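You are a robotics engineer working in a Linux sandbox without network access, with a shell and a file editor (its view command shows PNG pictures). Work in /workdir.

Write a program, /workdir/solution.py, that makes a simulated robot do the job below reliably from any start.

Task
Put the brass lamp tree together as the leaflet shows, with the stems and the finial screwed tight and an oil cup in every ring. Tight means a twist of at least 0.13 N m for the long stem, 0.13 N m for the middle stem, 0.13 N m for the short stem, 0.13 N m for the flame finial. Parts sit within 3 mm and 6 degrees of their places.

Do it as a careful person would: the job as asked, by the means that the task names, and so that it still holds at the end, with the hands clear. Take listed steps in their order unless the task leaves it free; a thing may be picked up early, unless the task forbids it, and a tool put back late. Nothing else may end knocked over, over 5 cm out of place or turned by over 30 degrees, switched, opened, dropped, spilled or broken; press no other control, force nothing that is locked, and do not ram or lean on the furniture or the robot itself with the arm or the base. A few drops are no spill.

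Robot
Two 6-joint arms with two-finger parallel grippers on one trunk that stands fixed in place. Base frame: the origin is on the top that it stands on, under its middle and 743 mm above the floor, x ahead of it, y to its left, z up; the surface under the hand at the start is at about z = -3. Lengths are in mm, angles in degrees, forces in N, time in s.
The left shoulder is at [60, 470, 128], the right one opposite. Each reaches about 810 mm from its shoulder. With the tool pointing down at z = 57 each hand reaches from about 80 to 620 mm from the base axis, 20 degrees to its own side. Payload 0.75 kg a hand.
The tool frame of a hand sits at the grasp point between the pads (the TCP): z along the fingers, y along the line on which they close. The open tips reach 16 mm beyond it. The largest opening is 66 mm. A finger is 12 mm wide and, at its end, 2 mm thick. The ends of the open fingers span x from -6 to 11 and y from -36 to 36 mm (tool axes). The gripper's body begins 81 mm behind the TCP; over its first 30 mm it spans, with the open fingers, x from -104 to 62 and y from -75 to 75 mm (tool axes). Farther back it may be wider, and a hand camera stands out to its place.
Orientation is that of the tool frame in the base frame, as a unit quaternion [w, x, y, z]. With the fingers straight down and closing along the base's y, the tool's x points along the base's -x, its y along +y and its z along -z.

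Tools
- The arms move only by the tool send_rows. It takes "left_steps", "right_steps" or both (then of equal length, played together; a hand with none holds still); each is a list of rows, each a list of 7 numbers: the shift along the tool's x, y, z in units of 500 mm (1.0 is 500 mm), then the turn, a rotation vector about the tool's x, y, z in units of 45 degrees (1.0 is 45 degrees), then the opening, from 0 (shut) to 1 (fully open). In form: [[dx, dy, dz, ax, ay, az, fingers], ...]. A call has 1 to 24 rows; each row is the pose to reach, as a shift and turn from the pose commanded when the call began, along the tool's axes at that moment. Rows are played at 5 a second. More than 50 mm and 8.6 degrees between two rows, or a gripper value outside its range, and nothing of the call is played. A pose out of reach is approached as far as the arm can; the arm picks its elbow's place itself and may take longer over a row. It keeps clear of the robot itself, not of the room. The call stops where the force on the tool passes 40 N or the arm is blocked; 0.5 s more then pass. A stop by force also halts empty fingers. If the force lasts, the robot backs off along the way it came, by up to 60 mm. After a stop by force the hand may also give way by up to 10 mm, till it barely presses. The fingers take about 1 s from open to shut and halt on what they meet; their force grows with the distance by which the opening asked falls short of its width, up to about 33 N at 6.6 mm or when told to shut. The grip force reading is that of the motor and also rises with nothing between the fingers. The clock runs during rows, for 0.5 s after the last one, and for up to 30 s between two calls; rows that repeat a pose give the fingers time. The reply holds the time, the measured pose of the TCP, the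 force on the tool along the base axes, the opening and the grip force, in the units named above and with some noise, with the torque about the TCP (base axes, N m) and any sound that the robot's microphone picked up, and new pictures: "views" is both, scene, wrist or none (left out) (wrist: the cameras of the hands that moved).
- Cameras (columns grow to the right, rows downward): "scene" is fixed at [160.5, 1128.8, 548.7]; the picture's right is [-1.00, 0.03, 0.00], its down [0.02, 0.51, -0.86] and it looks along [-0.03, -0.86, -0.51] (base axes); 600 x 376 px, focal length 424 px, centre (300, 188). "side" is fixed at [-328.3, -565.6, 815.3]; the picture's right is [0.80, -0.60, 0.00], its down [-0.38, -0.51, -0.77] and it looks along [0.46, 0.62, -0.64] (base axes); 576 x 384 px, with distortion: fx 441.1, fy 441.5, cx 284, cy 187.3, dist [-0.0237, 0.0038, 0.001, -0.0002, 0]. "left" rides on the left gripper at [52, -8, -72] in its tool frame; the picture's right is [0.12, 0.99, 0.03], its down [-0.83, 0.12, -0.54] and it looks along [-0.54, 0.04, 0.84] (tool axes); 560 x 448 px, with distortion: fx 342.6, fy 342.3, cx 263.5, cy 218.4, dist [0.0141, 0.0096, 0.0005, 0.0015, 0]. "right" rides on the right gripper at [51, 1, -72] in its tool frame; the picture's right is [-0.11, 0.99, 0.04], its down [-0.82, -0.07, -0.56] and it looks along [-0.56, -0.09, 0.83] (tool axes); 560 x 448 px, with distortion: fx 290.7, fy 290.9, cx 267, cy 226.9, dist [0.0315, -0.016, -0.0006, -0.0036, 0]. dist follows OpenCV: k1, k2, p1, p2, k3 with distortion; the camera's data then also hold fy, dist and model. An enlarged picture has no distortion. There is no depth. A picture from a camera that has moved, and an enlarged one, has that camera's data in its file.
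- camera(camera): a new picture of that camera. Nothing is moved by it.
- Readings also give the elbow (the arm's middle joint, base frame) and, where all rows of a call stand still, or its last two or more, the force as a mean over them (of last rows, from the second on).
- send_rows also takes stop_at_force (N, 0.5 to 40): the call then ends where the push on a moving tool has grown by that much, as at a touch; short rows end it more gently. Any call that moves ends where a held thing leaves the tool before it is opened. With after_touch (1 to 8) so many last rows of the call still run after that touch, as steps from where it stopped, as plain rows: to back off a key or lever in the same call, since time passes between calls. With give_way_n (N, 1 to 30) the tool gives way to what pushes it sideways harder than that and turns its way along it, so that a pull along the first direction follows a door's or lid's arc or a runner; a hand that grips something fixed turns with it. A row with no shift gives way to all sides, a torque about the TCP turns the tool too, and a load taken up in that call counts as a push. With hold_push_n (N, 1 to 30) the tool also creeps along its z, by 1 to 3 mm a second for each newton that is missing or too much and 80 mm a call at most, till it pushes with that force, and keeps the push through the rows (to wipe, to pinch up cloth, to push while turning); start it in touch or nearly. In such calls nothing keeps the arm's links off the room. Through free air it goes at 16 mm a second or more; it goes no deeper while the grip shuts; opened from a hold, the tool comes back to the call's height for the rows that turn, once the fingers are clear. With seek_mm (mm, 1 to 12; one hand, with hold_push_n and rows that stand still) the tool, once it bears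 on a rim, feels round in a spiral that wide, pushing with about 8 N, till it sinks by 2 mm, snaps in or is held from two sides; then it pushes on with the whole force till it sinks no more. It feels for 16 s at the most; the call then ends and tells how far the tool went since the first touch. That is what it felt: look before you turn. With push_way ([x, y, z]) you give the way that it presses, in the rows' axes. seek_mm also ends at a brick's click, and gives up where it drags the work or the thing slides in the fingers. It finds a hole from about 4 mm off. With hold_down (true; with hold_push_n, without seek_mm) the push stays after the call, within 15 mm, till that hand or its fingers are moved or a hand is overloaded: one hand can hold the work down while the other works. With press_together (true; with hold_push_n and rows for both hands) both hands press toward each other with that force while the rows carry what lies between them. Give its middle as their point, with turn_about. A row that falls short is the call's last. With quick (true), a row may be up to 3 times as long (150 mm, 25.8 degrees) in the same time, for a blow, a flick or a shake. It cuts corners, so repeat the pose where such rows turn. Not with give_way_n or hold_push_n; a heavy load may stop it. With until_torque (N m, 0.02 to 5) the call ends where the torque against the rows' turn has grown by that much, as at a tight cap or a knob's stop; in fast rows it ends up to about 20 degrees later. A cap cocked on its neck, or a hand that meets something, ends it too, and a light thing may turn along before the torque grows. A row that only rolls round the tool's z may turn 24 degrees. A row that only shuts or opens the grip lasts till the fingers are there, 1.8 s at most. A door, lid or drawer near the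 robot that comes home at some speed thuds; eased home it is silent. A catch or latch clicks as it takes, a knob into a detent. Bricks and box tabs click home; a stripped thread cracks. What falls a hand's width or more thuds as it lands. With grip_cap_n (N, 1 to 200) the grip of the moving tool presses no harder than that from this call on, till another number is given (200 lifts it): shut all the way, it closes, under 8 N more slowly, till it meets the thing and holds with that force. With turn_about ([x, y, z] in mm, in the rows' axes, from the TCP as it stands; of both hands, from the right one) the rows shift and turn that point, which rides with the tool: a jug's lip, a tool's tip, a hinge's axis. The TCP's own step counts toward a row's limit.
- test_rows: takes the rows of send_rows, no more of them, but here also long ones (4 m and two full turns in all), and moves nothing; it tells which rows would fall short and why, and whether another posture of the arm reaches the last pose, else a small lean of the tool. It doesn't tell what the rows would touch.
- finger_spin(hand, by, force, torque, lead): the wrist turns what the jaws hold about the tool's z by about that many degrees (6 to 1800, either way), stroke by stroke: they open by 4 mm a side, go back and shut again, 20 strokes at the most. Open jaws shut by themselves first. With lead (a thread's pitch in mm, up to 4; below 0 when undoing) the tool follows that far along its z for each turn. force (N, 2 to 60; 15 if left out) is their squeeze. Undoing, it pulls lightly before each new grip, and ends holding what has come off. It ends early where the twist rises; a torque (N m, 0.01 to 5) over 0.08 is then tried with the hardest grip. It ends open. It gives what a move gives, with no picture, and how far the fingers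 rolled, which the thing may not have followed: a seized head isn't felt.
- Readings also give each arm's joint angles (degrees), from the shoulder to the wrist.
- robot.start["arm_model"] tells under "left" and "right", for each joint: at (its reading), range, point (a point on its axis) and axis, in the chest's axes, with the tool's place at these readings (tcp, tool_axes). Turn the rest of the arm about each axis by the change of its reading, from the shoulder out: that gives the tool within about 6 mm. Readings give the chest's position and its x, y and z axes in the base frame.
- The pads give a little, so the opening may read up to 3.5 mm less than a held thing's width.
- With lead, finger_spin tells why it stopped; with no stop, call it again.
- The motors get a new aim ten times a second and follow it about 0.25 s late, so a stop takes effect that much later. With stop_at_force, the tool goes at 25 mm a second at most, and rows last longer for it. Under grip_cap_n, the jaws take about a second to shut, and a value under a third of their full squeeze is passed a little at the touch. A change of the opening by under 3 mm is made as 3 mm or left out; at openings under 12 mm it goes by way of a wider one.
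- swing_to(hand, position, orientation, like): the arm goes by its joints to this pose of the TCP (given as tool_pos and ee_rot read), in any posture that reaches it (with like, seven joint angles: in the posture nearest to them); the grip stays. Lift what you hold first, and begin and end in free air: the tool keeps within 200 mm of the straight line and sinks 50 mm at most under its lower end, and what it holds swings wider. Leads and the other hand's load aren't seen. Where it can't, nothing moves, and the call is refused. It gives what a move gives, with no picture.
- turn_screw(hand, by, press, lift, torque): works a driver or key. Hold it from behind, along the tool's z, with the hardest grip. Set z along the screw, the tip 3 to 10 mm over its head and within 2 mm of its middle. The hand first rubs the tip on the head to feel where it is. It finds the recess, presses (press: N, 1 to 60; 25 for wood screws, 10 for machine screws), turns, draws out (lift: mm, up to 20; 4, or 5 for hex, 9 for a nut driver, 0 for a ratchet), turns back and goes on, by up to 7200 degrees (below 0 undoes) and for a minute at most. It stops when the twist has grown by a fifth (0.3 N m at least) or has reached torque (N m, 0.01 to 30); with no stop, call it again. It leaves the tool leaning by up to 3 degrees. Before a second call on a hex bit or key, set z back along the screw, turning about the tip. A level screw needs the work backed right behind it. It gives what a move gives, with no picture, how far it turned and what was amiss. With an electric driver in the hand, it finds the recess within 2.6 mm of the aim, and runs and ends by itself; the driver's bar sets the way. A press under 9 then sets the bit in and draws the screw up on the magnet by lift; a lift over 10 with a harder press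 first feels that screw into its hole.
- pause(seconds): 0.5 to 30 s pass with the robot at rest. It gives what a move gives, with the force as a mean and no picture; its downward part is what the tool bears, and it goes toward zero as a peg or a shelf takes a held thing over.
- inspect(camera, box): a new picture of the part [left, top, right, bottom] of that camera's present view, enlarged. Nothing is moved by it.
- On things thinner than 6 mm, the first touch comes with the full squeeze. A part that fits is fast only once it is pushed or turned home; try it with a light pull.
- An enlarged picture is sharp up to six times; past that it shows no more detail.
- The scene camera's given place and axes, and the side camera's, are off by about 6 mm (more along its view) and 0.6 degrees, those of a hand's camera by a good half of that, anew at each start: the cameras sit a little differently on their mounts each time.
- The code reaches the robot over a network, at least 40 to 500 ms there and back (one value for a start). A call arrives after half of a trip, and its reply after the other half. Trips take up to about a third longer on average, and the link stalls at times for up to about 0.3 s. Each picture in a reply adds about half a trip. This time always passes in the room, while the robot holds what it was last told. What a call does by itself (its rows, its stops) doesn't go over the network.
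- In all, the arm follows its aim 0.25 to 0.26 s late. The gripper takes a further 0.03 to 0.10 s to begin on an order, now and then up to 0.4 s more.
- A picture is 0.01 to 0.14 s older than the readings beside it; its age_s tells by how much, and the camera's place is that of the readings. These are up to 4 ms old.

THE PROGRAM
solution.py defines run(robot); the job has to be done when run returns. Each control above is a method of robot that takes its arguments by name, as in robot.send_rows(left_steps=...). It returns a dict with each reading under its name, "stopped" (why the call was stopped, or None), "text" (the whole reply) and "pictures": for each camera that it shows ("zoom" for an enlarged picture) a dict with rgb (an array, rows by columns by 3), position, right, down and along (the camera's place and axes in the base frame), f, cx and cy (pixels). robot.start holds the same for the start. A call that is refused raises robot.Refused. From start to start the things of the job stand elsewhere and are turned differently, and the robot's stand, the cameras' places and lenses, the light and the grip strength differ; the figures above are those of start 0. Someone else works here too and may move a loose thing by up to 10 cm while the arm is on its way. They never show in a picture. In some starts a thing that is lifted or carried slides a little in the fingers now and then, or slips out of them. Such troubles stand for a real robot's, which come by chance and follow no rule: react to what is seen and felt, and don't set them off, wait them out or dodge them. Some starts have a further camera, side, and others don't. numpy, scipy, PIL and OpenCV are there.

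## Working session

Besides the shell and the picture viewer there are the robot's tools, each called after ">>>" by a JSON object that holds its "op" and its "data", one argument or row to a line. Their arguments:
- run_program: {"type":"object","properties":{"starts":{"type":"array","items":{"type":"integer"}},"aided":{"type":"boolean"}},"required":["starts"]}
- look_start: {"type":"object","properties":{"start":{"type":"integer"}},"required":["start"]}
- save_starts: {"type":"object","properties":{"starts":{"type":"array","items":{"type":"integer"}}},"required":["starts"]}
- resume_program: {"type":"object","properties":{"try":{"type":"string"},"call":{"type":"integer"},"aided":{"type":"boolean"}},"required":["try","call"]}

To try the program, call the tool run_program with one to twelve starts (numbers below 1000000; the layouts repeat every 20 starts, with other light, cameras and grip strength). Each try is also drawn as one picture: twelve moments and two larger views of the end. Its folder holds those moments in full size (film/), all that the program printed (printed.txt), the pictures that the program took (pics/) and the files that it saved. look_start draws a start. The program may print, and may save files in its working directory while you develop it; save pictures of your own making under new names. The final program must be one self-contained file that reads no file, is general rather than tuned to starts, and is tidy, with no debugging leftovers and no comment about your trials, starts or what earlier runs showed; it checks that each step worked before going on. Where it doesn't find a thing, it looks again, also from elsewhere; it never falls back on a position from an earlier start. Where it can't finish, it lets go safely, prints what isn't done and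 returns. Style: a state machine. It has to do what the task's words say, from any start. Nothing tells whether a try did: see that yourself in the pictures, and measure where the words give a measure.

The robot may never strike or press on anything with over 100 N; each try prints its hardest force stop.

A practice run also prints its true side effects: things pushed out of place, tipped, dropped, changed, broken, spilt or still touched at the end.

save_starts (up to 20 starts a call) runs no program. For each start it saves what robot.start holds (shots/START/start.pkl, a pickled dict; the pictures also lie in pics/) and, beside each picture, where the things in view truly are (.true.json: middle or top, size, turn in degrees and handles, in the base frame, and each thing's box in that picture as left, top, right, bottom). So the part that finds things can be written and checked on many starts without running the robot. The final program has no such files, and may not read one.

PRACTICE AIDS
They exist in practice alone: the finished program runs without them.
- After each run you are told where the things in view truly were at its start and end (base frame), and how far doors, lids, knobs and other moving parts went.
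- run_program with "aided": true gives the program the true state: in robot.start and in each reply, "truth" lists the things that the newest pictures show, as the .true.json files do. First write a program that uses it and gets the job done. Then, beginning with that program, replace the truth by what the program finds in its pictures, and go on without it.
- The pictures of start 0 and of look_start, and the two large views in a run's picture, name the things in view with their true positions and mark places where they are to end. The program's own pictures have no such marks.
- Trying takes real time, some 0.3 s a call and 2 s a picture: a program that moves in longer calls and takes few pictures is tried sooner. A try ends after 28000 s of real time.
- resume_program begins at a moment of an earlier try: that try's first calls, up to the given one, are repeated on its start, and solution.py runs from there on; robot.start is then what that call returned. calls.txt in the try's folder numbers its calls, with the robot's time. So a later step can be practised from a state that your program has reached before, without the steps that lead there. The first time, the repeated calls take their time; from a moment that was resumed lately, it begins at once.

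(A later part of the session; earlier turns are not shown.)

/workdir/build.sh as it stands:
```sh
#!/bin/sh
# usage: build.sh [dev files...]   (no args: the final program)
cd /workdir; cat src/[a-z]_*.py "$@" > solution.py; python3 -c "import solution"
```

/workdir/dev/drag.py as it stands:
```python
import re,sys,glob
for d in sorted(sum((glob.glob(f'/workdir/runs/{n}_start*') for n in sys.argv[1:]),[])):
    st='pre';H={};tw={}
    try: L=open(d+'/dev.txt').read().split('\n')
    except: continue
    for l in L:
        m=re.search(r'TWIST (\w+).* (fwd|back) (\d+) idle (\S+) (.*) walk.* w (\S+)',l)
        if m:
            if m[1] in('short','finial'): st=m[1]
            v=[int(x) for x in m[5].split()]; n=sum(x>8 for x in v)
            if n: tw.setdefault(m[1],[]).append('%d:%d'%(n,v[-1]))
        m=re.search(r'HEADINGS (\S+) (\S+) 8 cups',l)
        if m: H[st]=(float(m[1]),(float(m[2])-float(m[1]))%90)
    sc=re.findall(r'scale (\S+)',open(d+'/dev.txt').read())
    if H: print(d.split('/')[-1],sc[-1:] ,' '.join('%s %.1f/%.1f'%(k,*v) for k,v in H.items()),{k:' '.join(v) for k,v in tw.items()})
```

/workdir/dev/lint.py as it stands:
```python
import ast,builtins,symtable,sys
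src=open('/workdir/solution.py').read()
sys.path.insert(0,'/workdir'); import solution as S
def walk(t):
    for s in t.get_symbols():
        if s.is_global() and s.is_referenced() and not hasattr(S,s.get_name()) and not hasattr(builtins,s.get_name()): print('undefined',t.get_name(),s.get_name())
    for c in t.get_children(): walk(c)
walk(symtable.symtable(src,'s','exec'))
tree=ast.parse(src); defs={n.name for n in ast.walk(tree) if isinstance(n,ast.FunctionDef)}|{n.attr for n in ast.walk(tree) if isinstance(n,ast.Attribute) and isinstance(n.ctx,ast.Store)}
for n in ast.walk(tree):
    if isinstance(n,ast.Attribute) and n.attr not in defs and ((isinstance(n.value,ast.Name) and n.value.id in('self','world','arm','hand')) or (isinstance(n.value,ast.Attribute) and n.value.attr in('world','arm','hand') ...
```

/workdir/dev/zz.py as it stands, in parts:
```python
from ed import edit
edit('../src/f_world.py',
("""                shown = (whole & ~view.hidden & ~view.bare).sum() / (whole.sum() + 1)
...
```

```bash
cd /workdir && sed -i "s#'../src/#'src/#" dev/zz.py && (cd dev && python3 zz.py) && cat dev/e17.py && cat dev/hooks.py | head -150 && cat dev.txt; cat sum.sh
```

```text
_T0=time.time()
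@hook(Job,'recover')
def _(f,s):
    n=open('dev.txt').read().count('not found')
    if n>1 or s.visits[s.recover,len(s.world.lamp)]>4 or _N[0]>2200: return s.finish
    return f(s)
import re, pickle, time, traceback, builtins
np.set_printoptions(precision=1,suppress=True,linewidth=200)
_LOG=[]; _N=[0]; _CLOCK=[0]; _REC=[]
def note(*a):
    line=f'[{_N[0]} t{_CLOCK[0]:.0f}] '+' '.join(f'{x:.2f}' if isinstance(x,float) else str(x) for x in a)
    with open('dev.txt','a') as f: f.write(line+'\n')
class Spy:
    def __init__(s,robot): s.r=robot; s.start=robot.start; s.Refused=robot.Refused
    def __getattr__(s,n):
        def f(**k):
            _N[0]+=1
            try: r=getattr(s.r,n)(**k)
            except s.Refused as e: note('REFUSED',n,e); raise
            _CLOCK[0]=r.get('clock',_CLOCK[0]); s.last=r
            extra=[l for l in r['text'].split('\n') if l.strip() and not re.match(r'(stops so far|clock|left_|right_|chest|(left|right) joints allow|[\d.]+ times)',l)]
            if n not in('camera','inspect') and (r['stopped'] or len(extra)>1 or (extra and not re.fullmatch(r'.{0,12}rows?.{0,22}',extra[0]))): note('TEXT',n,' | '.join(extra)[:420])
            return r
        return f
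def overlay(view,part,frame,text=''):
    im=np.ascontiguousarray(view.image[...,::-1]).clip(0,255).astype(np.uint8).copy()
    im[view.hidden]=im[view.hidden]*0.75+np.array([50,0,0])
    P,uv,n,o=contour(view,part,frame,120)
    if len(P):
        r,off,st=view.edges(uv,n,o==0,2); ok=np.isin(np.arange(len(uv)),r[abs(off)<1.3])
        for p,g in zip(uv,ok): cv2.circle(im,tuple(np.rint(p*8).astype(int)),11,(255,120,0) if g else (0,0,255),-1,cv2.LINE_AA,3)
    cv2.putText(im,text,(5,im.shape[0]-10),0,0.8,(255,255,255),2)
    return im
def hook(cls,name):
    def deco(g):
        f=getattr(cls,name); setattr(cls,name,lambda *a,**k:g(f,*a,**k))
    return deco
@hook(World,'identify')
def _(f,s,view,camera,mask):
    r=f(s,view,camera,mask)
    if r[1]:
        cv2.imwrite(f'i{_N[0]:04d}.jpg',overlay(view,r[1].part,r[2].frame,f'{_N[0]} {r[1].part.name} {r[0]:.2f}')); note('identify',r[1].part.name,r[1].tilt,r[1].place,float(r[0]),r[2].quality)
    return r
@hook(World,'match')
def _(f,s,arm,part,frame,distance,*a,**k):
    view,m=f(s,arm,part,frame,distance,*a,**k)
    cv2.imwrite(f'm{_N[0]:04d}.jpg',overlay(view,part,m.frame,f'{_N[0]} {part.name} {m.quality:.2f}'))
    note('match',arm.side,part.name,m.quality,'at',frame[:3,3],'off',mismatch(part,frame,arm.camera(view)@stretched(m.frame,s.scale)))
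    _REC.append((_N[0],part.name,s.to_camera(arm.camera(view),frame),m.frame,m.quality,distance,np.packbits(view.hidden)))
    return view,m
_CU=[None]
@hook(World,'close_up')
def _(f,s,*a): _CU[0]=f(s,*a); return _CU[0]
@hook(World,'hunt')
def _(f,s,arm,part,point):
    g=globals(); B=g['best_of']; got=[]
    g['best_of']=lambda r,n:(got.append(B(r,n)[0]),B(r,n))[1]
    try: r=f(s,arm,part,point)
    finally: g['best_of']=B
    v=_CU[0]; sc,fr=got[-1]; F=arm.camera(v)@stretched(fr,s.scale)
    cv2.imwrite(f'm{_N[0]:04d}.jpg',overlay(v,part,fr,f'{_N[0]} HUNT {part.name} {sc:.2f}')); note('hunt',part.name,float(sc),'near',np.array(point),'at',F[:3,3],'slant %.0f'%slant(F))
    return r
@hook(Arm,'follow')
def _(f,s,path,*a,**k):
    goal=s.tool(path[-1]); r=f(s,path,*a,**k); L=s.robot.last
    note('  move',s.side[0],len(path),goal[:3,3],'err',s.here()[:3,3]-goal[:3,3],'dq',np.array2string(s.q-path[-1],precision=2),'F',L[s.side+'_contact_force'],'w',s.width)
    return r
def pack(w):
    def th(t): return (t.part.name,t.tilt,t.place.tolist())
    T=list(dict.fromkeys(w.things+[s.thing for s in w.sightings]))
    return dict(n=_N[0],arms=[(a.errors.tolist(),a.mount.tolist(),a.way.tolist(),float(a.opening),a.load and (a.load.part.name,a.load.frame.tolist())) for a in w.arms],table=float(w.table),scale=float(w.scale),T=[th(t) for t in T],things=len(w.things),
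      sightings=[(w.arms.index(s.linkage),s.q.tolist(),T.index(s.thing),s.frame.tolist(),s.information.tolist()) for s in w.sightings],lamp=[(l.part.name,l.frame.tolist()) for l in w.lamp],heights=w.heights.astype(int).tolist(),site=None if w.site is None else list(map(float,w.site)))
def checkpoint(w,tag):
    open(f'ck_{_N[0]:04d}.txt','w').write(repr(pack(w))); note('CHECKPOINT',tag)
def unpack(robot,d):
    BY={p.name:p for p in KIT}; robot.start=dict(robot.pause(seconds=0.5)); robot.start['pictures']={h:robot.camera(camera=h)['pictures'][h] for h in ('left','right')}; _N[0]+=d['n']
    w=World(robot)
    for a,(e,m,way,o,l) in zip(w.arms,d['arms']): a.errors[:]=e; a.mount=np.array(m); a.mount_quality=1; a.way=np.array(way); a.opening=o; a.load=l and Load(BY[l[0]],np.array(l[1]))
    w.table,w.scale=d['table'],d['scale']; T=[Thing(BY[n],t,p) for n,t,p in d['T']]; w.things=T[:d['things']]
    w.sightings=[Sighting(w.arms[a],np.array(q),w.arms[a].loads(np.array(q)),T[t],np.array(f),np.array(i)) for a,q,t,f,i in d['sightings']]
    w.lamp=[Load(BY[n],np.array(f)) for n,f in d['lamp']]; w.heights=np.array(d['heights'],float)
    w.site=np.array(d.get('site') or [270,110.])
    return w
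def draw_map(w,name):
    im=cv2.resize((255-w.heights*(GROUND[...,0]>-999)).astype(np.uint8),None,fx=10,fy=10,interpolation=cv2.INTER_NEAREST); im=cv2.cvtColor(im,cv2.COLOR_GRAY2BGR)
    for x,y,r,lo,hi in posts(w.pieces_of(w.known())): cv2.circle(im,(int((y+1010)/2),int((x+250)/2)),int(r/2),(0,140,220),1)
    for p in w.doubts: cv2.circle(im,(int((p[1]+1010)/2),int((p[0]+250)/2)),2,(0,0,255),-1)
    cv2.imwrite(name,im[::-1,::-1])
@hook(Hand,'check_load')
def _(f,s):
    old=s.arm.load.frame; f(s); l=s.arm.load; note('  in hand',apply(l.frame,GRIPS[l.part][0]*s.world.scale*UP),'axis',l.frame[:3,2]*57.3,'w',s.arm.width)
    d=mismatch(l.part,old,l.frame)
    if norm(d[:3])>3 or norm(d[3:])>4: note('SLID',l.part.name,d)
@hook(Hand,'clasp')
def _(f,s,m):
    w=s.world; note('PICK',s.arm.side,m.thing.part.name,m.thing.tilt,m.thing.place,'cost',float(m.cost),'leans %.0f %.0f'%tuple(angle_between((x@m.grasp)[:3,2],-UP) for x in (w.frame_of(m.thing),m.target)),'to',m.target[:3,3],'FINAL' if m.final else ''); return f(s,m)
@hook(Hand,'line_up')
def _(f,s,*a):
    s.arm.T=f(s,*a); s.arm.rise=a[1]; return s.arm.T
@hook(Arm,'press')
def _(f,s,p,*a):
    g=lambda:(apply(s.here(),p)-s.T[:3,3]); b=g(); f(s,p,*a); note('PRESS',s.load.part.name,'rise %.1f'%s.rise,b,'->',g(),'F',s.robot.last[s.side+'_contact_force'])
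def truth(hand):
    if 'truth' not in hand.arm.robot.r.start: return ''
    r=hand.arm.robot.camera(camera='scene'); s=hand.world.site
    T=r['truth']; T=T['things'] if isinstance(T,dict) else T
    return ' '.join('%s:%d'%(t['name'][0]+t['name'].split()[-1][:3],t['yaw']) for t in sorted(T,key=lambda t:t['centre'][2]) if norm(np.array(t['centre'][:2])-s)<15 and 'dish' not in t['name'] and 'col' not in t['name'])
_TW=[]
@hook(Arm,'roll')
def _(f,s,*a): f(s,*a); _TW.append(s.twist)
@hook(Hand,'twist')
def _(f,s):
    _TW.clear(); p=s.arm.here(); angle=1
    try: r=f(s)
    finally:
        b=np.median(s.idle_twists); note('TWIST',s.world.lamp[-1].part.name,'back' if angle<0 else 'fwd',len(_TW),'idle %.2f'%b,*[round((t*np.sign(angle)-b)*100) for t in _TW[-12:]],'walk',(inverse(p)@s.arm.here())[:3,3],'w',s.arm.width,truth(s))
    return r
@hook(Hand,'regrip')
def _(f,s,*a):
    r=f(s,*a); note('REGRIP h',float(r),'w',s.arm.width); return r
@hook(Hand,'catch_thread')
def _(f,s,*a):
    r=f(s,*a); note('CAUGHT',r); return r
for _n in ('survey','search','choose_site','clear_way','recover','finish','tighten','check','inspect','stagger','loosen','resume_screwing','drag'):
    @hook(Job,_n)
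    def _(f,s,_n=_n):
        note('STATE',_n); r=f(s)
        if _n=='choose_site':
            w=s.world; checkpoint(w,'site'); draw_map(w,'map.png'); note('SITE',w.site,'table',float(w.table),'scale',float(w.scale*100),*[a.errors[:6] for a in w.arms])
        if _n=='inspect': note('HEADINGS',*[heading(l.frame[:3,0])%90 for l in s.world.on_lamp(*TIERS)],len(s.world.on_lamp(*CUPS)),'cups',truth(s.hand))
        if _n=='check': checkpoint(s.world,'ON %d %s'%(len(s.world.lamp),s.world.lamp[-1].part.name)); s.world.lamp[-1].part in (SMALL_CROSS,SMALL_CUP) and note('TRUTH',truth(s.hand))
        return r
def print(*a): note('PRINT',*a)
def main(robot): Job(robot).run()
def run(robot):
    t=time.time()
    try: main(Spy(robot))
    except Exception: note('CRASH',traceback.format_exc()[-900:])
    finally: pickle.dump(_REC,open('matches.pkl','wb')); note('END real',time.time()-t,'cpu',time.process_time())
#!/bin/sh
# usage: sum.sh NNN [max lines per start]
for d in /workdir/runs/$1_start*; do echo "== $(basename $d): $(grep 'CHECKPOINT' $d/dev.txt | tail -1 | cut -d' ' -f4-) $(grep 'END real' $d/dev.txt)"; grep -E "PRINT|SLID|CRASH|Error|REFUSED" $d/dev.txt | cut -c1-150 | head -${2:-6}; donecat: dev.txt: No such file or directory
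```

```bash
cd /workdir && ./build.sh dev/hooks.py dev/e17.py && python3 dev/lint.py | head; awk 'length>120' src/*.py | head
```

```text
undefined top self
undefined top load
```

>>> {"op": "run_program", "data": {
  "starts": [160,161,162,163,164,165,166,167,168,169,176,177]
}}

```text
start 160: the program ran to its end; ended at 2085 s after 1335 calls; force stops 0; side effects: none; picture: runs/038_start160/film.png
truly, at the start (base frame, mm): lamp foot middle [239.0, 145.0, 35.0], turned -100.0 degrees; drip dish middle [218.0, 295.0, 5.0], turned -81.0 degrees; lamp collar middle [70.0, -115.0, 5.0], turned 73.0 degrees; large lamp cross middle [278.0, 475.0, 3.0], turned -111.0 degrees; large oil cup middle [152.0, 635.0, 11.0], turned 38.0 degrees; large oil cup middle [253.0, -220.0, 11.0], turned -114.0 degrees; large oil cup middle [416.0, 515.0, 11.0], turned -126.0 degrees; large oil cup middle [366.0, -55.0, 11.0], turned -13.0 degrees; small lamp cross middle [238.0, -21.0, 3.0], turned -30.0 degrees; small oil cup middle [377.0, -304.0, 11.0], turned -123.0 degrees; small oil cup middle [427.0, 142.0, 11.0], turned 165.0 degrees; small oil cup middle [372.0, -176.0, 11.0], turned 172.0 degrees; small oil cup middle [315.0, -289.0, 11.0], turned -38.0 degrees; crown dish middle [137.0, -196.0, 3.0], turned 41.0 degrees; long stem middle [460.0, -185.0, 14.0], turned -160.0 degrees; middle stem middle [429.0, 246.0, 12.0], turned 171.0 degrees
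truly, at the end (base frame, mm): lamp foot middle [238.0, 147.0, 35.0], turned -97.0 degrees; drip dish middle [237.0, 147.0, 40.0], turned 110.0 degrees; lamp collar middle [237.0, 147.0, 55.0], turned 79.0 degrees; large lamp cross middle [238.0, 147.0, 134.0], turned -19.0 degrees; large oil cup middle [210.0, 68.0, 145.0], turned 11.0 degrees; large oil cup middle [159.0, 175.0, 145.0], turned 142.0 degrees; large oil cup middle [265.0, 226.0, 145.0], turned 137.0 degrees; large oil cup middle [317.0, 119.0, 145.0], turned 7.0 degrees; small lamp cross middle [237.0, 148.0, 199.0], turned -62.0 degrees; small oil cup middle [213.0, 194.0, 210.0], turned 35.0 degrees; small oil cup middle [283.0, 172.0, 210.0], turned 131.0 degrees; small oil cup middle [262.0, 102.0, 210.0], turned 138.0 degrees; small oil cup middle [191.0, 123.0, 210.0], turned -103.0 degrees; crown dish middle [237.0, 147.0, 250.0], turned 130.0 degrees; long stem middle [238.0, 147.0, 106.0], turned -158.0 degrees; middle stem middle [238.0, 147.0, 177.0], turned 20.0 degrees

start 161: the program ran to its end; ended at 2166 s after 1484 calls; force stops 0; side effects: none; picture: runs/038_start161/film.png
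truly, at the start (base frame, mm): lamp foot middle [259.0, 30.0, 29.0], turned -107.0 degrees; drip dish middle [249.0, 254.0, -1.0], turned -90.0 degrees; lamp collar middle [253.0, -293.0, -1.0], turned 59.0 degrees; large lamp cross middle [256.0, 368.0, -3.0], turned -46.0 degrees; large oil cup middle [438.0, -118.0, 5.0], turned -109.0 degrees; large oil cup middle [373.0, -321.0, 5.0], turned -22.0 degrees; large oil cup middle [311.0, -437.0, 5.0], turned 39.0 degrees; large oil cup middle [396.0, 171.0, 5.0], turned 108.0 degrees; small lamp cross middle [287.0, -148.0, -3.0], turned -43.0 degrees; small oil cup middle [116.0, -203.0, 5.0], turned 59.0 degrees; small oil cup middle [175.0, 603.0, 5.0], turned 162.0 degrees; small oil cup middle [140.0, 89.0, 5.0], turned -102.0 degrees; small oil cup middle [240.0, -378.0, 5.0], turned 26.0 degrees; crown dish middle [451.0, -270.0, -3.0], turned -1.0 degrees; long stem middle [422.0, -5.0, 8.0], turned 75.0 degrees; middle stem middle [446.0, 148.0, 7.0], turned 85.0 degrees
truly, at the end (base frame, mm): lamp foot middle [164.0, -43.0, 29.0], turned -114.0 degrees; drip dish middle [164.0, -42.0, 33.0], turned -133.0 degrees; lamp collar middle [164.0, -42.0, 48.0], turned 84.0 degrees; large lamp cross middle [164.0, -43.0, 125.0], turned -71.0 degrees; large oil cup middle [87.0, -69.0, 136.0], turned 145.0 degrees; large oil cup middle [241.0, -17.0, 136.0], turned -167.0 degrees; large oil cup middle [191.0, -120.0, 136.0], turned 113.0 degrees; large oil cup middle [138.0, 34.0, 136.0], turned 103.0 degrees; small lamp cross middle [165.0, -43.0, 188.0], turned 65.0 degrees; small oil cup middle [143.0, -89.0, 199.0], turned -10.0 degrees; small oil cup middle [119.0, -22.0, 199.0], turned 180.0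 degrees; small oil cup middle [211.0, -65.0, 199.0], turned -133.0 degrees; small oil cup middle [186.0, 3.0, 199.0], turned -126.0 degrees; crown dish middle [165.0, -43.0, 237.0], turned -79.0 degrees; long stem middle [164.0, -43.0, 98.0], turned -37.0 degrees; middle stem middle [164.0, -43.0, 167.0], turned 4.0 degrees

start 162: the program ran to its end; ended at 2609 s after 1507 calls; force stops 0; side effects: none; picture: runs/038_start162/film.png
truly, at the start (base frame, mm): lamp foot middle [270.0, -15.0, 29.0], turned -80.0 degrees; drip dish middle [254.0, 157.0, -1.0], turned -53.0 degrees; lamp collar middle [436.0, -84.0, -1.0], turned -74.0 degrees; large lamp cross middle [270.0, 276.0, -4.0], turned -44.0 degrees; large oil cup middle [218.0, -459.0, 4.0], turned 73.0 degrees; large oil cup middle [382.0, -195.0, 4.0], turned -178.0 degrees; large oil cup middle [437.0, -414.0, 4.0], turned 18.0 degrees; large oil cup middle [385.0, 34.0, 4.0], turned 50.0 degrees; small lamp cross middle [262.0, -172.0, -4.0], turned -28.0 degrees; small oil cup middle [473.0, -495.0, 4.0], turned -64.0 degrees; small oil cup middle [293.0, -474.0, 4.0], turned -124.0 degrees; small oil cup middle [227.0, 470.0, 4.0], turned 110.0 degrees; small oil cup middle [296.0, 437.0, 4.0], turned -120.0 degrees; crown dish middle [157.0, -321.0, -4.0], turned -17.0 degrees; long stem middle [256.0, -402.0, 7.0], turned -19.0 degrees; middle stem middle [427.0, -257.0, 6.0], turned 16.0 degrees
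truly, at the end (base frame, mm): lamp foot middle [205.0, -61.0, 29.0], turned -89.0 degrees; drip dish middle [205.0, -61.0, 34.0], turned -78.0 degrees; lamp collar middle [205.0, -61.0, 48.0], turned -116.0 degrees; large lamp cross middle [205.0, -61.0, 127.0], turned -92.0 degrees; large oil cup middle [122.0, -58.0, 138.0], turned 80.0 degrees; large oil cup middle [208.0, 22.0, 138.0], turned -17.0 degrees; large oil cup middle [202.0, -144.0, 138.0], turned -62.0 degrees; large oil cup middle [288.0, -64.0, 138.0], turned -3.0 degrees; small lamp cross middle [205.0, -61.0, 192.0], turned -45.0 degrees; small oil cup middle [241.0, -98.0, 203.0], turned -31.0 degrees; small oil cup middle [168.0, -24.0, 203.0], turned 96.0 degrees; small oil cup middle [168.0, -98.0, 203.0], turned -118.0 degrees; small oil cup middle [242.0, -25.0, 203.0], turned -86.0 degrees; crown dish middle [205.0, -61.0, 242.0], turned -127.0 degrees; long stem middle [205.0, -61.0, 99.0], turned -58.0 degrees; middle stem middle [205.0, -61.0, 170.0], turned 55.0 degrees

start 163: the program ran to its end; ended at 2131 s after 1372 calls; force stops 0; side effects: none; picture: runs/038_start163/film.png
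truly, at the start (base frame, mm): lamp foot middle [299.0, -88.0, 33.0], turned -94.0 degrees; drip dish middle [291.0, 57.0, 6.0], turned -104.0 degrees; lamp collar middle [307.0, -347.0, 6.0], turned -50.0 degrees; large lamp cross middle [331.0, 244.0, 4.0], turned -53.0 degrees; large oil cup middle [183.0, 80.0, 11.0], turned 16.0 degrees; large oil cup middle [434.0, -139.0, 11.0], turned -152.0 degrees; large oil cup middle [383.0, 85.0, 11.0], turned -72.0 degrees; large oil cup middle [299.0, -249.0, 11.0], turned -77.0 degrees; small lamp cross middle [102.0, -174.0, 4.0], turned 151.0 degrees; small oil cup middle [297.0, -416.0, 11.0], turned -71.0 degrees; small oil cup middle [201.0, -299.0, 11.0], turned -131.0 degrees; small oil cup middle [432.0, -240.0, 11.0], turned 128.0 degrees; small oil cup middle [370.0, -404.0, 11.0], turned -140.0 degrees; crown dish middle [515.0, -457.0, 4.0], turned 115.0 degrees; long stem middle [386.0, -323.0, 13.0], turned 109.0 degrees; middle stem middle [404.0, -23.0, 12.0], turned -59.0 degrees
truly, at the end (base frame, mm): lamp foot middle [297.0, -96.0, 33.0], turned -92.0 degrees; drip dish middle [297.0, -97.0, 37.0], turned -153.0 degrees; lamp collar middle [297.0, -96.0, 50.0], turned -117.0 degrees; large lamp cross middle [297.0, -96.0, 121.0], turned -96.0 degrees; large oil cup middle [223.0, -89.0, 130.0], turned 83.0 degrees; large oil cup middle [304.0, -22.0, 130.0], turned 6.0 degrees; large oil cup middle [371.0, -104.0, 130.0], turned -31.0 degrees; large oil cup middle [290.0, -170.0, 130.0], turned -61.0 degrees; small lamp cross middle [297.0, -96.0, 178.0], turned 40.0 degrees; small oil cup middle [268.0, -61.0, 188.0], turned 153.0 degrees; small oil cup middle [327.0, -132.0, 188.0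], turned 149.0 degrees; small oil cup middle [262.0, -126.0, 188.0], turned 38.0 degrees; small oil cup middle [333.0, -67.0, 188.0], turned 54.0 degrees; crown dish middle [297.0, -96.0, 223.0], turned 140.0 degrees; long stem middle [297.0, -96.0, 96.0], turned -68.0 degrees; middle stem middle [297.0, -96.0, 159.0], turned 143.0 degrees

start 164: the program ran to its end; ended at 2247 s after 1381 calls; force stops 0; side effects: none; picture: runs/038_start164/film.png
truly, at the start (base frame, mm): lamp foot middle [274.0, 2.0, 25.0], turned -84.0 degrees; drip dish middle [259.0, 175.0, -3.0], turned -106.0 degrees; lamp collar middle [213.0, -385.0, -3.0], turned -111.0 degrees; large lamp cross middle [344.0, 321.0, -5.0], turned -54.0 degrees; large oil cup middle [50.0, -325.0, 2.0], turned -133.0 degrees; large oil cup middle [202.0, 516.0, 2.0], turned -26.0 degrees; large oil cup middle [421.0, 50.0, 2.0], turned 122.0 degrees; large oil cup middle [258.0, -277.0, 2.0], turned 58.0 degrees; small lamp cross middle [275.0, -144.0, -5.0], turned -34.0 degrees; small oil cup middle [33.0, -150.0, 2.0], turned -50.0 degrees; small oil cup middle [400.0, -201.0, 2.0], turned 19.0 degrees; small oil cup middle [403.0, -99.0, 2.0], turned 125.0 degrees; small oil cup middle [434.0, 128.0, 2.0], turned -123.0 degrees; crown dish middle [25.0, -213.0, -5.0], turned 135.0 degrees; long stem middle [443.0, -63.0, 5.0], turned 161.0 degrees; middle stem middle [484.0, -337.0, 4.0], turned 113.0 degrees
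truly, at the end (base frame, mm): lamp foot middle [225.0, 52.0, 25.0], turned -80.0 degrees; drip dish middle [225.0, 51.0, 30.0], turned 79.0 degrees; lamp collar middle [225.0, 52.0, 43.0], turned -176.0 degrees; large lamp cross middle [225.0, 52.0, 117.0], turned -93.0 degrees; large oil cup middle [147.0, 57.0, 128.0], turned 52.0 degrees; large oil cup middle [302.0, 47.0, 128.0], turned 113.0 degrees; large oil cup middle [229.0, 130.0, 128.0], turned 95.0 degrees; large oil cup middle [220.0, -26.0, 128.0], turned 87.0 degrees; small lamp cross middle [225.0, 51.0, 178.0], turned -47.0 degrees; small oil cup middle [192.0, 87.0, 188.0], turned 179.0 degrees; small oil cup middle [189.0, 19.0, 188.0], turned 150.0 degrees; small oil cup middle [258.0, 15.0, 188.0], turned -168.0 degrees; small oil cup middle [261.0, 84.0, 188.0], turned -178.0 degrees; crown dish middle [225.0, 52.0, 225.0], turned -20.0 degrees; long stem middle [225.0, 52.0, 91.0], turned 63.0 degrees; middle stem middle [225.0, 52.0, 157.0], turned -157.0 degrees

start 165: the program ran to its end; ended at 2695 s after 1508 calls; force stops 0; side effects: none; picture: runs/038_start165/film.png
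truly, at the start (base frame, mm): lamp foot middle [272.0, 103.0, 37.0], turned -103.0 degrees; drip dish middle [252.0, 267.0, 6.0], turned -171.0 degrees; lamp collar middle [365.0, 54.0, 6.0], turned -11.0 degrees; large lamp cross middle [297.0, 447.0, 4.0], turned -12.0 degrees; large oil cup middle [310.0, -243.0, 12.0], turned -4.0 degrees; large oil cup middle [391.0, 652.0, 12.0], turned 80.0 degrees; large oil cup middle [106.0, -307.0, 12.0], turned -3.0 degrees; large oil cup middle [414.0, 214.0, 12.0], turned -10.0 degrees; small lamp cross middle [163.0, -77.0, 4.0], turned -96.0 degrees; small oil cup middle [304.0, -46.0, 12.0], turned 73.0 degrees; small oil cup middle [372.0, -201.0, 12.0], turned 103.0 degrees; small oil cup middle [-36.0, -79.0, 12.0], turned -48.0 degrees; small oil cup middle [105.0, -181.0, 12.0], turned -34.0 degrees; crown dish middle [167.0, -361.0, 4.0], turned -177.0 degrees; long stem middle [387.0, -115.0, 15.0], turned -25.0 degrees; middle stem middle [79.0, 68.0, 13.0], turned -116.0 degrees
truly, at the end (base frame, mm): lamp foot middle [272.0, 105.0, 36.0], turned -102.0 degrees; drip dish middle [272.0, 105.0, 41.0], turned -150.0 degrees; lamp collar middle [272.0, 106.0, 56.0], turned 45.0 degrees; large lamp cross middle [272.0, 105.0, 136.0], turned -112.0 degrees; large oil cup middle [241.0, 27.0, 148.0], turned -11.0 degrees; large oil cup middle [351.0, 74.0, 148.0], turned 10.0 degrees; large oil cup middle [303.0, 184.0, 148.0], turned 48.0 degrees; large oil cup middle [193.0, 136.0, 148.0], turned -67.0 degrees; small lamp cross middle [271.0, 106.0, 202.0], turned -64.0 degrees; small oil cup middle [294.0, 59.0, 213.0], turned 43.0 degrees; small oil cup middle [319.0, 129.0, 213.0], turned 19.0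 degrees; small oil cup middle [248.0, 153.0, 213.0], turned 130.0 degrees; small oil cup middle [224.0, 83.0, 213.0], turned 47.0 degrees; crown dish middle [271.0, 106.0, 253.0], turned -142.0 degrees; long stem middle [272.0, 105.0, 108.0], turned -168.0 degrees; middle stem middle [272.0, 105.0, 180.0], turned 115.0 degrees

start 166: the program ran to its end; ended at 2226 s after 1481 calls; force stops 0; side effects: none; picture: runs/038_start166/film.png
truly, at the start (base frame, mm): lamp foot middle [291.0, -49.0, 36.0], turned -79.0 degrees; drip dish middle [282.0, 168.0, 5.0], turned -65.0 degrees; lamp collar middle [183.0, 5.0, 5.0], turned 96.0 degrees; large lamp cross middle [281.0, 295.0, 2.0], turned -36.0 degrees; large oil cup middle [465.0, 204.0, 10.0], turned 173.0 degrees; large oil cup middle [377.0, 478.0, 10.0], turned -116.0 degrees; large oil cup middle [456.0, -143.0, 10.0], turned -130.0 degrees; large oil cup middle [189.0, -501.0, 10.0], turned -29.0 degrees; small lamp cross middle [255.0, -225.0, 2.0], turned 105.0 degrees; small oil cup middle [452.0, 21.0, 10.0], turned 137.0 degrees; small oil cup middle [59.0, -323.0, 10.0], turned 22.0 degrees; small oil cup middle [368.0, -373.0, 10.0], turned 124.0 degrees; small oil cup middle [459.0, -231.0, 10.0], turned 30.0 degrees; crown dish middle [321.0, -493.0, 2.0], turned 126.0 degrees; long stem middle [65.0, -210.0, 14.0], turned 54.0 degrees; middle stem middle [421.0, -467.0, 12.0], turned 176.0 degrees
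truly, at the end (base frame, mm): lamp foot middle [246.0, -100.0, 36.0], turned -79.0 degrees; drip dish middle [246.0, -101.0, 41.0], turned -55.0 degrees; lamp collar middle [247.0, -100.0, 56.0], turned 41.0 degrees; large lamp cross middle [246.0, -101.0, 138.0], turned -48.0 degrees; large oil cup middle [188.0, -37.0, 149.0], turned 126.0 degrees; large oil cup middle [310.0, -43.0, 149.0], turned -101.0 degrees; large oil cup middle [181.0, -158.0, 149.0], turned 127.0 degrees; large oil cup middle [303.0, -165.0, 149.0], turned -4.0 degrees; small lamp cross middle [246.0, -101.0, 205.0], turned 87.0 degrees; small oil cup middle [300.0, -104.0, 216.0], turned 44.0 degrees; small oil cup middle [193.0, -98.0, 216.0], turned -55.0 degrees; small oil cup middle [244.0, -155.0, 216.0], turned 23.0 degrees; small oil cup middle [249.0, -47.0, 216.0], turned 173.0 degrees; crown dish middle [246.0, -101.0, 257.0], turned -171.0 degrees; long stem middle [246.0, -100.0, 109.0], turned 9.0 degrees; middle stem middle [246.0, -100.0, 182.0], turned 52.0 degrees

start 167: the program ran to its end; ended at 2530 s after 1420 calls; force stops 0; side effects: none; picture: runs/038_start167/film.png
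truly, at the start (base frame, mm): lamp foot middle [271.0, 127.0, 34.0], turned -101.0 degrees; drip dish middle [259.0, 296.0, 4.0], turned -128.0 degrees; lamp collar middle [176.0, -192.0, 4.0], turned -150.0 degrees; large lamp cross middle [459.0, 408.0, 2.0], turned -99.0 degrees; large oil cup middle [392.0, -341.0, 10.0], turned -60.0 degrees; large oil cup middle [446.0, 630.0, 10.0], turned -9.0 degrees; large oil cup middle [102.0, -143.0, 10.0], turned 164.0 degrees; large oil cup middle [305.0, -164.0, 10.0], turned 28.0 degrees; small lamp cross middle [228.0, -5.0, 2.0], turned -69.0 degrees; small oil cup middle [423.0, 265.0, 10.0], turned -165.0 degrees; small oil cup middle [20.0, -95.0, 10.0], turned 62.0 degrees; small oil cup middle [219.0, 668.0, 10.0], turned 131.0 degrees; small oil cup middle [34.0, -291.0, 10.0], turned 19.0 degrees; crown dish middle [298.0, -286.0, 2.0], turned -83.0 degrees; long stem middle [359.0, 49.0, 13.0], turned -111.0 degrees; middle stem middle [351.0, -70.0, 12.0], turned 6.0 degrees
truly, at the end (base frame, mm): lamp foot middle [271.0, 126.0, 34.0], turned -102.0 degrees; drip dish middle [271.0, 126.0, 39.0], turned -107.0 degrees; lamp collar middle [271.0, 127.0, 54.0], turned 87.0 degrees; large lamp cross middle [271.0, 126.0, 132.0], turned 46.0 degrees; large oil cup middle [213.0, 66.0, 143.0], turned -47.0 degrees; large oil cup middle [211.0, 184.0, 143.0], turned -59.0 degrees; large oil cup middle [330.0, 68.0, 143.0], turned -128.0 degrees; large oil cup middle [328.0, 186.0, 143.0], turned -15.0 degrees; small lamp cross middle [271.0, 126.0, 197.0], turned -178.0 degrees; small oil cup middle [322.0, 128.0, 208.0], turned 171.0 degrees; small oil cup middle [272.0, 75.0, 208.0], turned 141.0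 degrees; small oil cup middle [219.0, 125.0, 208.0], turned -74.0 degrees; small oil cup middle [269.0, 178.0, 208.0], turned 18.0 degrees; crown dish middle [271.0, 126.0, 247.0], turned -65.0 degrees; long stem middle [271.0, 126.0, 104.0], turned -154.0 degrees; middle stem middle [271.0, 126.0, 175.0], turned -132.0 degrees

start 168: the program ran to its end; ended at 2454 s after 1484 calls; force stops 0; side effects: none; picture: runs/038_start168/film.png
truly, at the start (base frame, mm): lamp foot middle [255.0, 42.0, 34.0], turned -101.0 degrees; drip dish middle [298.0, 178.0, 5.0], turned -102.0 degrees; lamp collar middle [168.0, -323.0, 5.0], turned 112.0 degrees; large lamp cross middle [255.0, 378.0, 3.0], turned -38.0 degrees; large oil cup middle [310.0, -242.0, 11.0], turned -26.0 degrees; large oil cup middle [251.0, -463.0, 11.0], turned 44.0 degrees; large oil cup middle [411.0, 130.0, 11.0], turned -54.0 degrees; large oil cup middle [396.0, -320.0, 11.0], turned 3.0 degrees; small lamp cross middle [212.0, -134.0, 3.0], turned -48.0 degrees; small oil cup middle [458.0, 0.0, 11.0], turned 45.0 degrees; small oil cup middle [32.0, 125.0, 11.0], turned -166.0 degrees; small oil cup middle [349.0, -195.0, 11.0], turned -140.0 degrees; small oil cup middle [358.0, -276.0, 11.0], turned -91.0 degrees; crown dish middle [299.0, -343.0, 3.0], turned 63.0 degrees; long stem middle [104.0, 120.0, 13.0], turned -142.0 degrees; middle stem middle [327.0, -47.0, 12.0], turned -100.0 degrees
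truly, at the end (base frame, mm): lamp foot middle [231.0, 69.0, 34.0], turned -101.0 degrees; drip dish middle [231.0, 68.0, 39.0], turned 99.0 degrees; lamp collar middle [232.0, 69.0, 53.0], turned -100.0 degrees; large lamp cross middle [231.0, 68.0, 129.0], turned 137.0 degrees; large oil cup middle [176.0, 10.0, 140.0], turned -68.0 degrees; large oil cup middle [286.0, 127.0, 140.0], turned -67.0 degrees; large oil cup middle [173.0, 123.0, 140.0], turned -44.0 degrees; large oil cup middle [290.0, 14.0, 140.0], turned 38.0 degrees; small lamp cross middle [231.0, 69.0, 191.0], turned 4.0 degrees; small oil cup middle [281.0, 72.0, 202.0], turned 115.0 degrees; small oil cup middle [228.0, 119.0, 202.0], turned 157.0 degrees; small oil cup middle [234.0, 19.0, 202.0], turned -103.0 degrees; small oil cup middle [181.0, 66.0, 202.0], turned 166.0 degrees; crown dish middle [231.0, 69.0, 240.0], turned -13.0 degrees; long stem middle [231.0, 69.0, 102.0], turned 166.0 degrees; middle stem middle [231.0, 69.0, 170.0], turned 157.0 degrees

start 169: the program ran to its end; ended at 2515 s after 1476 calls; force stops 0; side effects: none; picture: runs/038_start169/film.png
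truly, at the start (base frame, mm): lamp foot middle [309.0, -175.0, 36.0], turned -103.0 degrees; drip dish middle [113.0, -295.0, 6.0], turned -100.0 degrees; lamp collar middle [303.0, -539.0, 6.0], turned -26.0 degrees; large lamp cross middle [270.0, 149.0, 4.0], turned -49.0 degrees; large oil cup middle [548.0, -449.0, 11.0], turned -104.0 degrees; large oil cup middle [497.0, -374.0, 11.0], turned -130.0 degrees; large oil cup middle [449.0, -139.0, 11.0], turned 74.0 degrees; large oil cup middle [203.0, -617.0, 11.0], turned -20.0 degrees; small lamp cross middle [411.0, -7.0, 4.0], turned 138.0 degrees; small oil cup middle [307.0, -345.0, 11.0], turned 61.0 degrees; small oil cup middle [340.0, -289.0, 11.0], turned -28.0 degrees; small oil cup middle [324.0, -632.0, 11.0], turned 69.0 degrees; small oil cup middle [171.0, -127.0, 11.0], turned 127.0 degrees; crown dish middle [407.0, -416.0, 4.0], turned 99.0 degrees; long stem middle [498.0, -211.0, 14.0], turned 74.0 degrees; middle stem middle [407.0, -615.0, 13.0], turned -129.0 degrees
truly, at the end (base frame, mm): lamp foot middle [308.0, -175.0, 36.0], turned -103.0 degrees; drip dish middle [308.0, -174.0, 41.0], turned -41.0 degrees; lamp collar middle [308.0, -174.0, 55.0], turned 67.0 degrees; large lamp cross middle [308.0, -175.0, 135.0], turned -122.0 degrees; large oil cup middle [352.0, -104.0, 146.0], turned 177.0 degrees; large oil cup middle [237.0, -132.0, 146.0], turned 72.0 degrees; large oil cup middle [379.0, -219.0, 146.0], turned 39.0 degrees; large oil cup middle [264.0, -247.0, 146.0], turned -126.0 degrees; small lamp cross middle [309.0, -175.0, 199.0], turned 12.0 degrees; small oil cup middle [298.0, -124.0, 210.0], turned 78.0 degrees; small oil cup middle [320.0, -227.0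, 210.0], turned 136.0 degrees; small oil cup middle [258.0, -186.0, 210.0], turned 44.0 degrees; small oil cup middle [360.0, -165.0, 210.0], turned -176.0 degrees; crown dish middle [308.0, -175.0, 250.0], turned 85.0 degrees; long stem middle [308.0, -175.0, 106.0], turned -167.0 degrees; middle stem middle [308.0, -175.0, 177.0], turned 171.0 degrees

start 176: the program ran to its end; ended at 2109 s after 1423 calls; force stops 0; side effects: none; picture: runs/038_start176/film.png
truly, at the start (base frame, mm): lamp foot middle [258.0, 126.0, 33.0], turned -93.0 degrees; drip dish middle [218.0, 304.0, 2.0], turned -111.0 degrees; lamp collar middle [369.0, -375.0, 2.0], turned 108.0 degrees; large lamp cross middle [260.0, 467.0, 0.0], turned -47.0 degrees; large oil cup middle [22.0, -282.0, 8.0], turned 30.0 degrees; large oil cup middle [256.0, -219.0, 8.0], turned -19.0 degrees; large oil cup middle [304.0, -318.0, 8.0], turned -55.0 degrees; large oil cup middle [424.0, 183.0, 8.0], turned 62.0 degrees; small lamp cross middle [219.0, -30.0, 0.0], turned -48.0 degrees; small oil cup middle [225.0, -338.0, 8.0], turned -65.0 degrees; small oil cup middle [438.0, -269.0, 8.0], turned -166.0 degrees; small oil cup middle [501.0, -97.0, 8.0], turned -77.0 degrees; small oil cup middle [423.0, -46.0, 8.0], turned 160.0 degrees; crown dish middle [59.0, -140.0, 0.0], turned -151.0 degrees; long stem middle [108.0, 181.0, 11.0], turned -16.0 degrees; middle stem middle [303.0, 627.0, 10.0], turned -49.0 degrees
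truly, at the end (base frame, mm): lamp foot middle [258.0, 127.0, 33.0], turned -93.0 degrees; drip dish middle [258.0, 127.0, 38.0], turned -175.0 degrees; lamp collar middle [258.0, 127.0, 53.0], turned 86.0 degrees; large lamp cross middle [258.0, 126.0, 133.0], turned -93.0 degrees; large oil cup middle [342.0, 121.0, 144.0], turned -101.0 degrees; large oil cup middle [173.0, 131.0, 144.0], turned -140.0 degrees; large oil cup middle [253.0, 42.0, 144.0], turned -38.0 degrees; large oil cup middle [262.0, 211.0, 144.0], turned -151.0 degrees; small lamp cross middle [257.0, 127.0, 199.0], turned -46.0 degrees; small oil cup middle [219.0, 91.0, 210.0], turned -167.0 degrees; small oil cup middle [295.0, 164.0, 210.0], turned -32.0 degrees; small oil cup middle [294.0, 89.0, 210.0], turned -92.0 degrees; small oil cup middle [220.0, 165.0, 210.0], turned 109.0 degrees; crown dish middle [258.0, 128.0, 250.0], turned -167.0 degrees; long stem middle [258.0, 127.0, 104.0], turned -94.0 degrees; middle stem middle [258.0, 127.0, 177.0], turned -174.0 degrees

start 177: the program ran to its end; ended at 2506 s after 1558 calls; force stops 1, the hardest at 49 N; side effects: none; picture: runs/038_start177/film.png
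truly, at the start (base frame, mm): lamp foot middle [244.0, 118.0, 26.0], turned -80.0 degrees; drip dish middle [149.0, -52.0, -1.0], turned -83.0 degrees; lamp collar middle [355.0, 59.0, -1.0], turned -4.0 degrees; large lamp cross middle [258.0, 443.0, -3.0], turned -58.0 degrees; large oil cup middle [98.0, 78.0, 4.0], turned -99.0 degrees; large oil cup middle [88.0, -162.0, 4.0], turned 155.0 degrees; large oil cup middle [207.0, -325.0, 4.0], turned -103.0 degrees; large oil cup middle [400.0, 127.0, 4.0], turned -108.0 degrees; small lamp cross middle [192.0, 286.0, -3.0], turned -47.0 degrees; small oil cup middle [399.0, 265.0, 4.0], turned -51.0 degrees; small oil cup middle [341.0, 630.0, 4.0], turned -23.0 degrees; small oil cup middle [446.0, -209.0, 4.0], turned 148.0 degrees; small oil cup middle [194.0, -239.0, 4.0], turned 52.0 degrees; crown dish middle [100.0, -320.0, -3.0], turned 154.0 degrees; long stem middle [104.0, 170.0, 7.0], turned 54.0 degrees; middle stem middle [336.0, -17.0, 6.0], turned 10.0 degrees
truly, at the end (base frame, mm): lamp foot middle [238.0, 124.0, 26.0], turned -80.0 degrees; drip dish middle [238.0, 124.0, 30.0], turned -62.0 degrees; lamp collar middle [238.0, 124.0, 43.0], turned 13.0 degrees; large lamp cross middle [238.0, 124.0, 114.0], turned -94.0 degrees; large oil cup middle [242.0, 199.0, 124.0], turned -107.0 degrees; large oil cup middle [164.0, 129.0, 124.0], turned 71.0 degrees; large oil cup middle [312.0, 120.0, 124.0], turned 77.0 degrees; large oil cup middle [233.0, 50.0, 124.0], turned 152.0 degrees; small lamp cross middle [237.0, 124.0, 172.0], turned -50.0 degrees; small oil cup middle [267.0, 89.0, 182.0], turned -42.0 degrees; small oil cup middle [207.0, 160.0, 182.0], turned 124.0 degrees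; small oil cup middle [202.0, 94.0, 182.0], turned 147.0 degrees; small oil cup middle [273.0, 154.0, 182.0], turned -122.0 degrees; crown dish middle [237.0, 124.0, 217.0], turned -179.0 degrees; long stem middle [238.0, 124.0, 89.0], turned 116.0 degrees; middle stem middle [238.0, 124.0, 152.0], turned -170.0 degrees
```

```bash
cd /workdir && ./sum.sh 038 8 && python3 dev/drag.py 038 | cut -c1-200
```

```text
== 038_start160: ON 18 finial [1335 t2085] END real 3558.47 cpu 73.80
[401 t622] SLID large cross [ 0.1  0.1  3.7 -0.4  0.1  1. ]
[1335 t2085] PRINT The lamp is together.
== 038_start161: ON 18 finial [1484 t2166] END real 3754.56 cpu 74.76
[103 t146] PRINT Trouble: the foot is not where it was
[955 t1474] SLID short stem [-1.4 -3.7  1.5  0.8 -1.9 -1.5]
[1484 t2166] PRINT The lamp is together.
== 038_start162: ON 18 finial [1507 t2608] END real 4406.16 cpu 94.24
[130 t239] PRINT Trouble: the small cross is not where it was
[450 t807] PRINT Trouble: the lamp is not where it was
[1507 t2608] PRINT The lamp is together.
== 038_start163: ON 18 finial [1372 t2131] END real 3641.31 cpu 77.54
[457 t709] PRINT Trouble: the left arm was stopped: stopped in row 5 (left hand): the held thing left the tool; the commanded pose is now the measured
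[887 t1412] SLID short stem [-0.8  3.5  1.4 -0.6 -0.8  0.9]
[1372 t2131] PRINT The lamp is together.
== 038_start164: ON 18 finial [1381 t2247] END real 3924.30 cpu 68.43
[775 t1306] PRINT Trouble: the right arm was stopped: stopped in row 7 (right hand): the held thing left the tool; the commanded pose is now the measu
[1381 t2247] PRINT The lamp is together.
== 038_start165: ON 18 finial [1508 t2694] END real 4241.60 cpu 138.79
[428 t728] PRINT Trouble: the large cross is not where it was
[463 t792] PRINT Trouble: the left arm was stopped: stopped in row 7 (left hand): the held thing left the tool; the commanded pose is now the measured
[504 t870] PRINT Trouble: the large cup is not seated
[918 t1694] PRINT Trouble: something is in the way of the right hand
[931 t1723] PRINT Trouble: the right arm was stopped: stopped in row 7 (right hand): the held thing left the tool; the commanded pose is now the measu
[1508 t2694] PRINT The lamp is together.
== 038_start166: ON 18 finial [1481 t2226] END real 3639.78 cpu 98.36
[473 t718] SLID large cross [ 0.8 -2.1 -2.2 -1.1  0.5 -0.6]
[528 t817] PRINT Trouble: the large cup is not where it was
[536 t832] PRINT Trouble: the large cup is not where it was
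[599 t940] SLID large cup [-12.    0.  -10.4  -1.3 -38.9  -0.6]
[602 t950] SLID large cup [-0.2 -0.3  0.7  0.2 -4.2  0.6]
[616 t976] PRINT Trouble: the large cup is not seated
[640 t1016] SLID large cup [ 1.   0.1 -5.3  0.1  1.4 -0.1]
[1481 t2226] PRINT The lamp is together.
== 038_start167: ON 18 finial [1420 t2529] END real 4130.60 cpu 104.01
[162 t288] PRINT Trouble: the collar is not where it was
[225 t434] SLID long stem [-0.5 -0.4  7.2  0.4 -0.4  0. ]
[681 t1237] PRINT Trouble: the left arm was stopped: stopped in row 7 (left hand): the held thing left the tool; the commanded pose is now the measure
[749 t1360] PRINT Trouble: the left arm was stopped: stopped in row 6 (left hand): the held thing left the tool; the commanded pose is now the measure
[1061 t1935] PRINT Trouble: the left arm was stopped: stopped in row 5 (left hand): the held thing left the tool; the commanded pose is now the measur
[1420 t2529] PRINT The lamp is together.
== 038_start168: ON 18 finial [1484 t2454] END real 4228.22 cpu 90.81
[1484 t2454] PRINT The lamp is together.
== 038_start169: ON 18 finial [1476 t2515] END real 4017.26 cpu 82.18
[399 t691] SLID large cross [ 2.8 -0.3 -2.9 -0.8 14.2  0.2]
[472 t813] PRINT Trouble: the large cross does not go into its place
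[1155 t1969] PRINT Trouble: the right arm was stopped: stopped in row 8 (right hand): the held thing left the tool; the commanded pose is now the meas
[1205 t2063] PRINT Trouble: the left arm was stopped: stopped in row 7 (left hand): the held thing left the tool; the commanded pose is now the measur
[1476 t2515] PRINT The lamp is together.
== 038_start176: ON 18 finial [1423 t2109] END real 3619.60 cpu 113.05
[196 t331] PRINT Trouble: the left arm was stopped: stopped in row 9 (left hand): the held thing left the tool; the commanded pose is now the measured
[452 t670] PRINT Trouble: the left arm was stopped: stopped in row 7 (left hand): the held thing left the tool; the commanded pose is now the measured
[559 t857] PRINT Trouble: the right arm was stopped: stopped in row 7 (right hand): the held thing left the tool; the commanded pose is now the measur
[1423 t2109] PRINT The lamp is together.
== 038_start177: ON 18 finial [1558 t2505] END real 4443.42 cpu 111.94
[429 t683] PRINT Trouble: the left arm was stopped: stopped in row 7 (left hand): the held thing left the tool; the commanded pose is now the measured
[449 t715] SLID large cross [ 2.4  0.1  1.5 -0.8  5.2  0.2]
[843 t1385] SLID small cup [ 1.  -0.   3.  -0.1  2.3 -0. ]
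[1228 t1981] PRINT Trouble: the right arm was stopped: stopped in row 1 (right hand): the force on the tool passed its limit at 49 N (the readings are
[1558 t2505] PRINT The lamp is together.
038_start160 ['98.80'] pre 72.1/48.4 short 71.7/48.1 finial 70.7/47.2 {'long': '2:31 2:46 2:32 1:26', 'middle': '7:35 1:37', 'short': '2:26 1:26', 'finial': '6:24 1:28'}
038_start161 ['95.43'] pre 20.1/47.8 short 19.1/47.2 finial 18.0/46.2 {'long': '3:29 3:39 1:47 1:45', 'middle': '8:28 2:34', 'short': '4:24 1:25', 'finial': '4:25 1:26'}
038_start162 ['98.10'] pre 89.1/48.6 short 88.3/47.8 finial 87.1/46.6 {'long': '2:30 1:42 1:28', 'middle': '9:25 3:39', 'short': '3:33 1:23', 'finial': '4:24 2:32'}
038_start163 ['87.78'] pre 88.3/48.8 short 86.8/46.4 finial 84.8/45.2 {'long': '6:28 1:34 4:29 2:38 1:50', 'middle': '4:33 4:36', 'short': '5:27 2:24', 'finial': '5:23 1:34'}
038_start164 ['92.01'] pre 87.8/47.6 short 87.6/47.0 finial 87.2/46.1 {'long': '2:38 1:41 1:41', 'middle': '4:25 4:38', 'short': '3:23 1:27', 'finial': '1:24 3:26'}
038_start165 ['99.27'] pre 70.4/48.7 short 69.9/48.4 finial 69.0/47.6 {'long': '3:33 1:30 2:31 1:33 1:57', 'middle': '5:37 1:42', 'short': '1:25 1:24', 'finial': '5:25 1:27'}
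038_start166 ['102.11'] pre 43.4/47.0 short 42.9/45.6 finial 42.1/45.0 {'long': '3:26 1:31 2:47 1:51 3:52 1:52 1:44', 'middle': '4:32 1:34', 'short': '3:29 1:31', 'finial': '2:20 2:26 1:31'}
038_start167 ['98.05'] pre 48.3/47.8 short 47.6/47.1 finial 46.1/45.8 {'long': '1:26 2:26 1:30 1:30', 'middle': '1:34 5:36', 'short': '2:26 1:25', 'finial': '4:24 5:31'}
038_start168 ['94.62'] pre 48.5/48.5 short 48.3/47.4 finial 48.2/46.5 {'long': '3:26 1:36 5:30 2:31 2:29', 'middle': '4:37 4:26', 'short': '3:24 1:30', 'finial': '5:26 1:24'}
038_start169 ['98.86'] pre 61.4/49.0 short 59.5/44.2 finial 58.4/43.4 {'long': '3:27 7:29 1:43 1:45', 'middle': '10:25 6:27', 'short': '3:24 6:26', 'finial': '4:24 1:27'}
038_start176 ['99.96'] pre 88.7/48.9 short 87.9/47.9 finial 87.1/47.3 {'long': '3:29 2:29 3:35 2:27 4:28 1:28 1:28', 'middle': '4:33 4:18', 'short': '2:27 1:29', 'finial': '3:25 2:25'}
038_start177 ['88.13'] pre 1.4/46.8 short 88.5/46.2 finial 87.0/44.0 {'long': '3:29 11:25 4:41 3:50 3:25', 'middle': '6:29 5:21', 'short': '5:26 2:27 3:24 1:26', 'finial': '3:25 4:26'}
```

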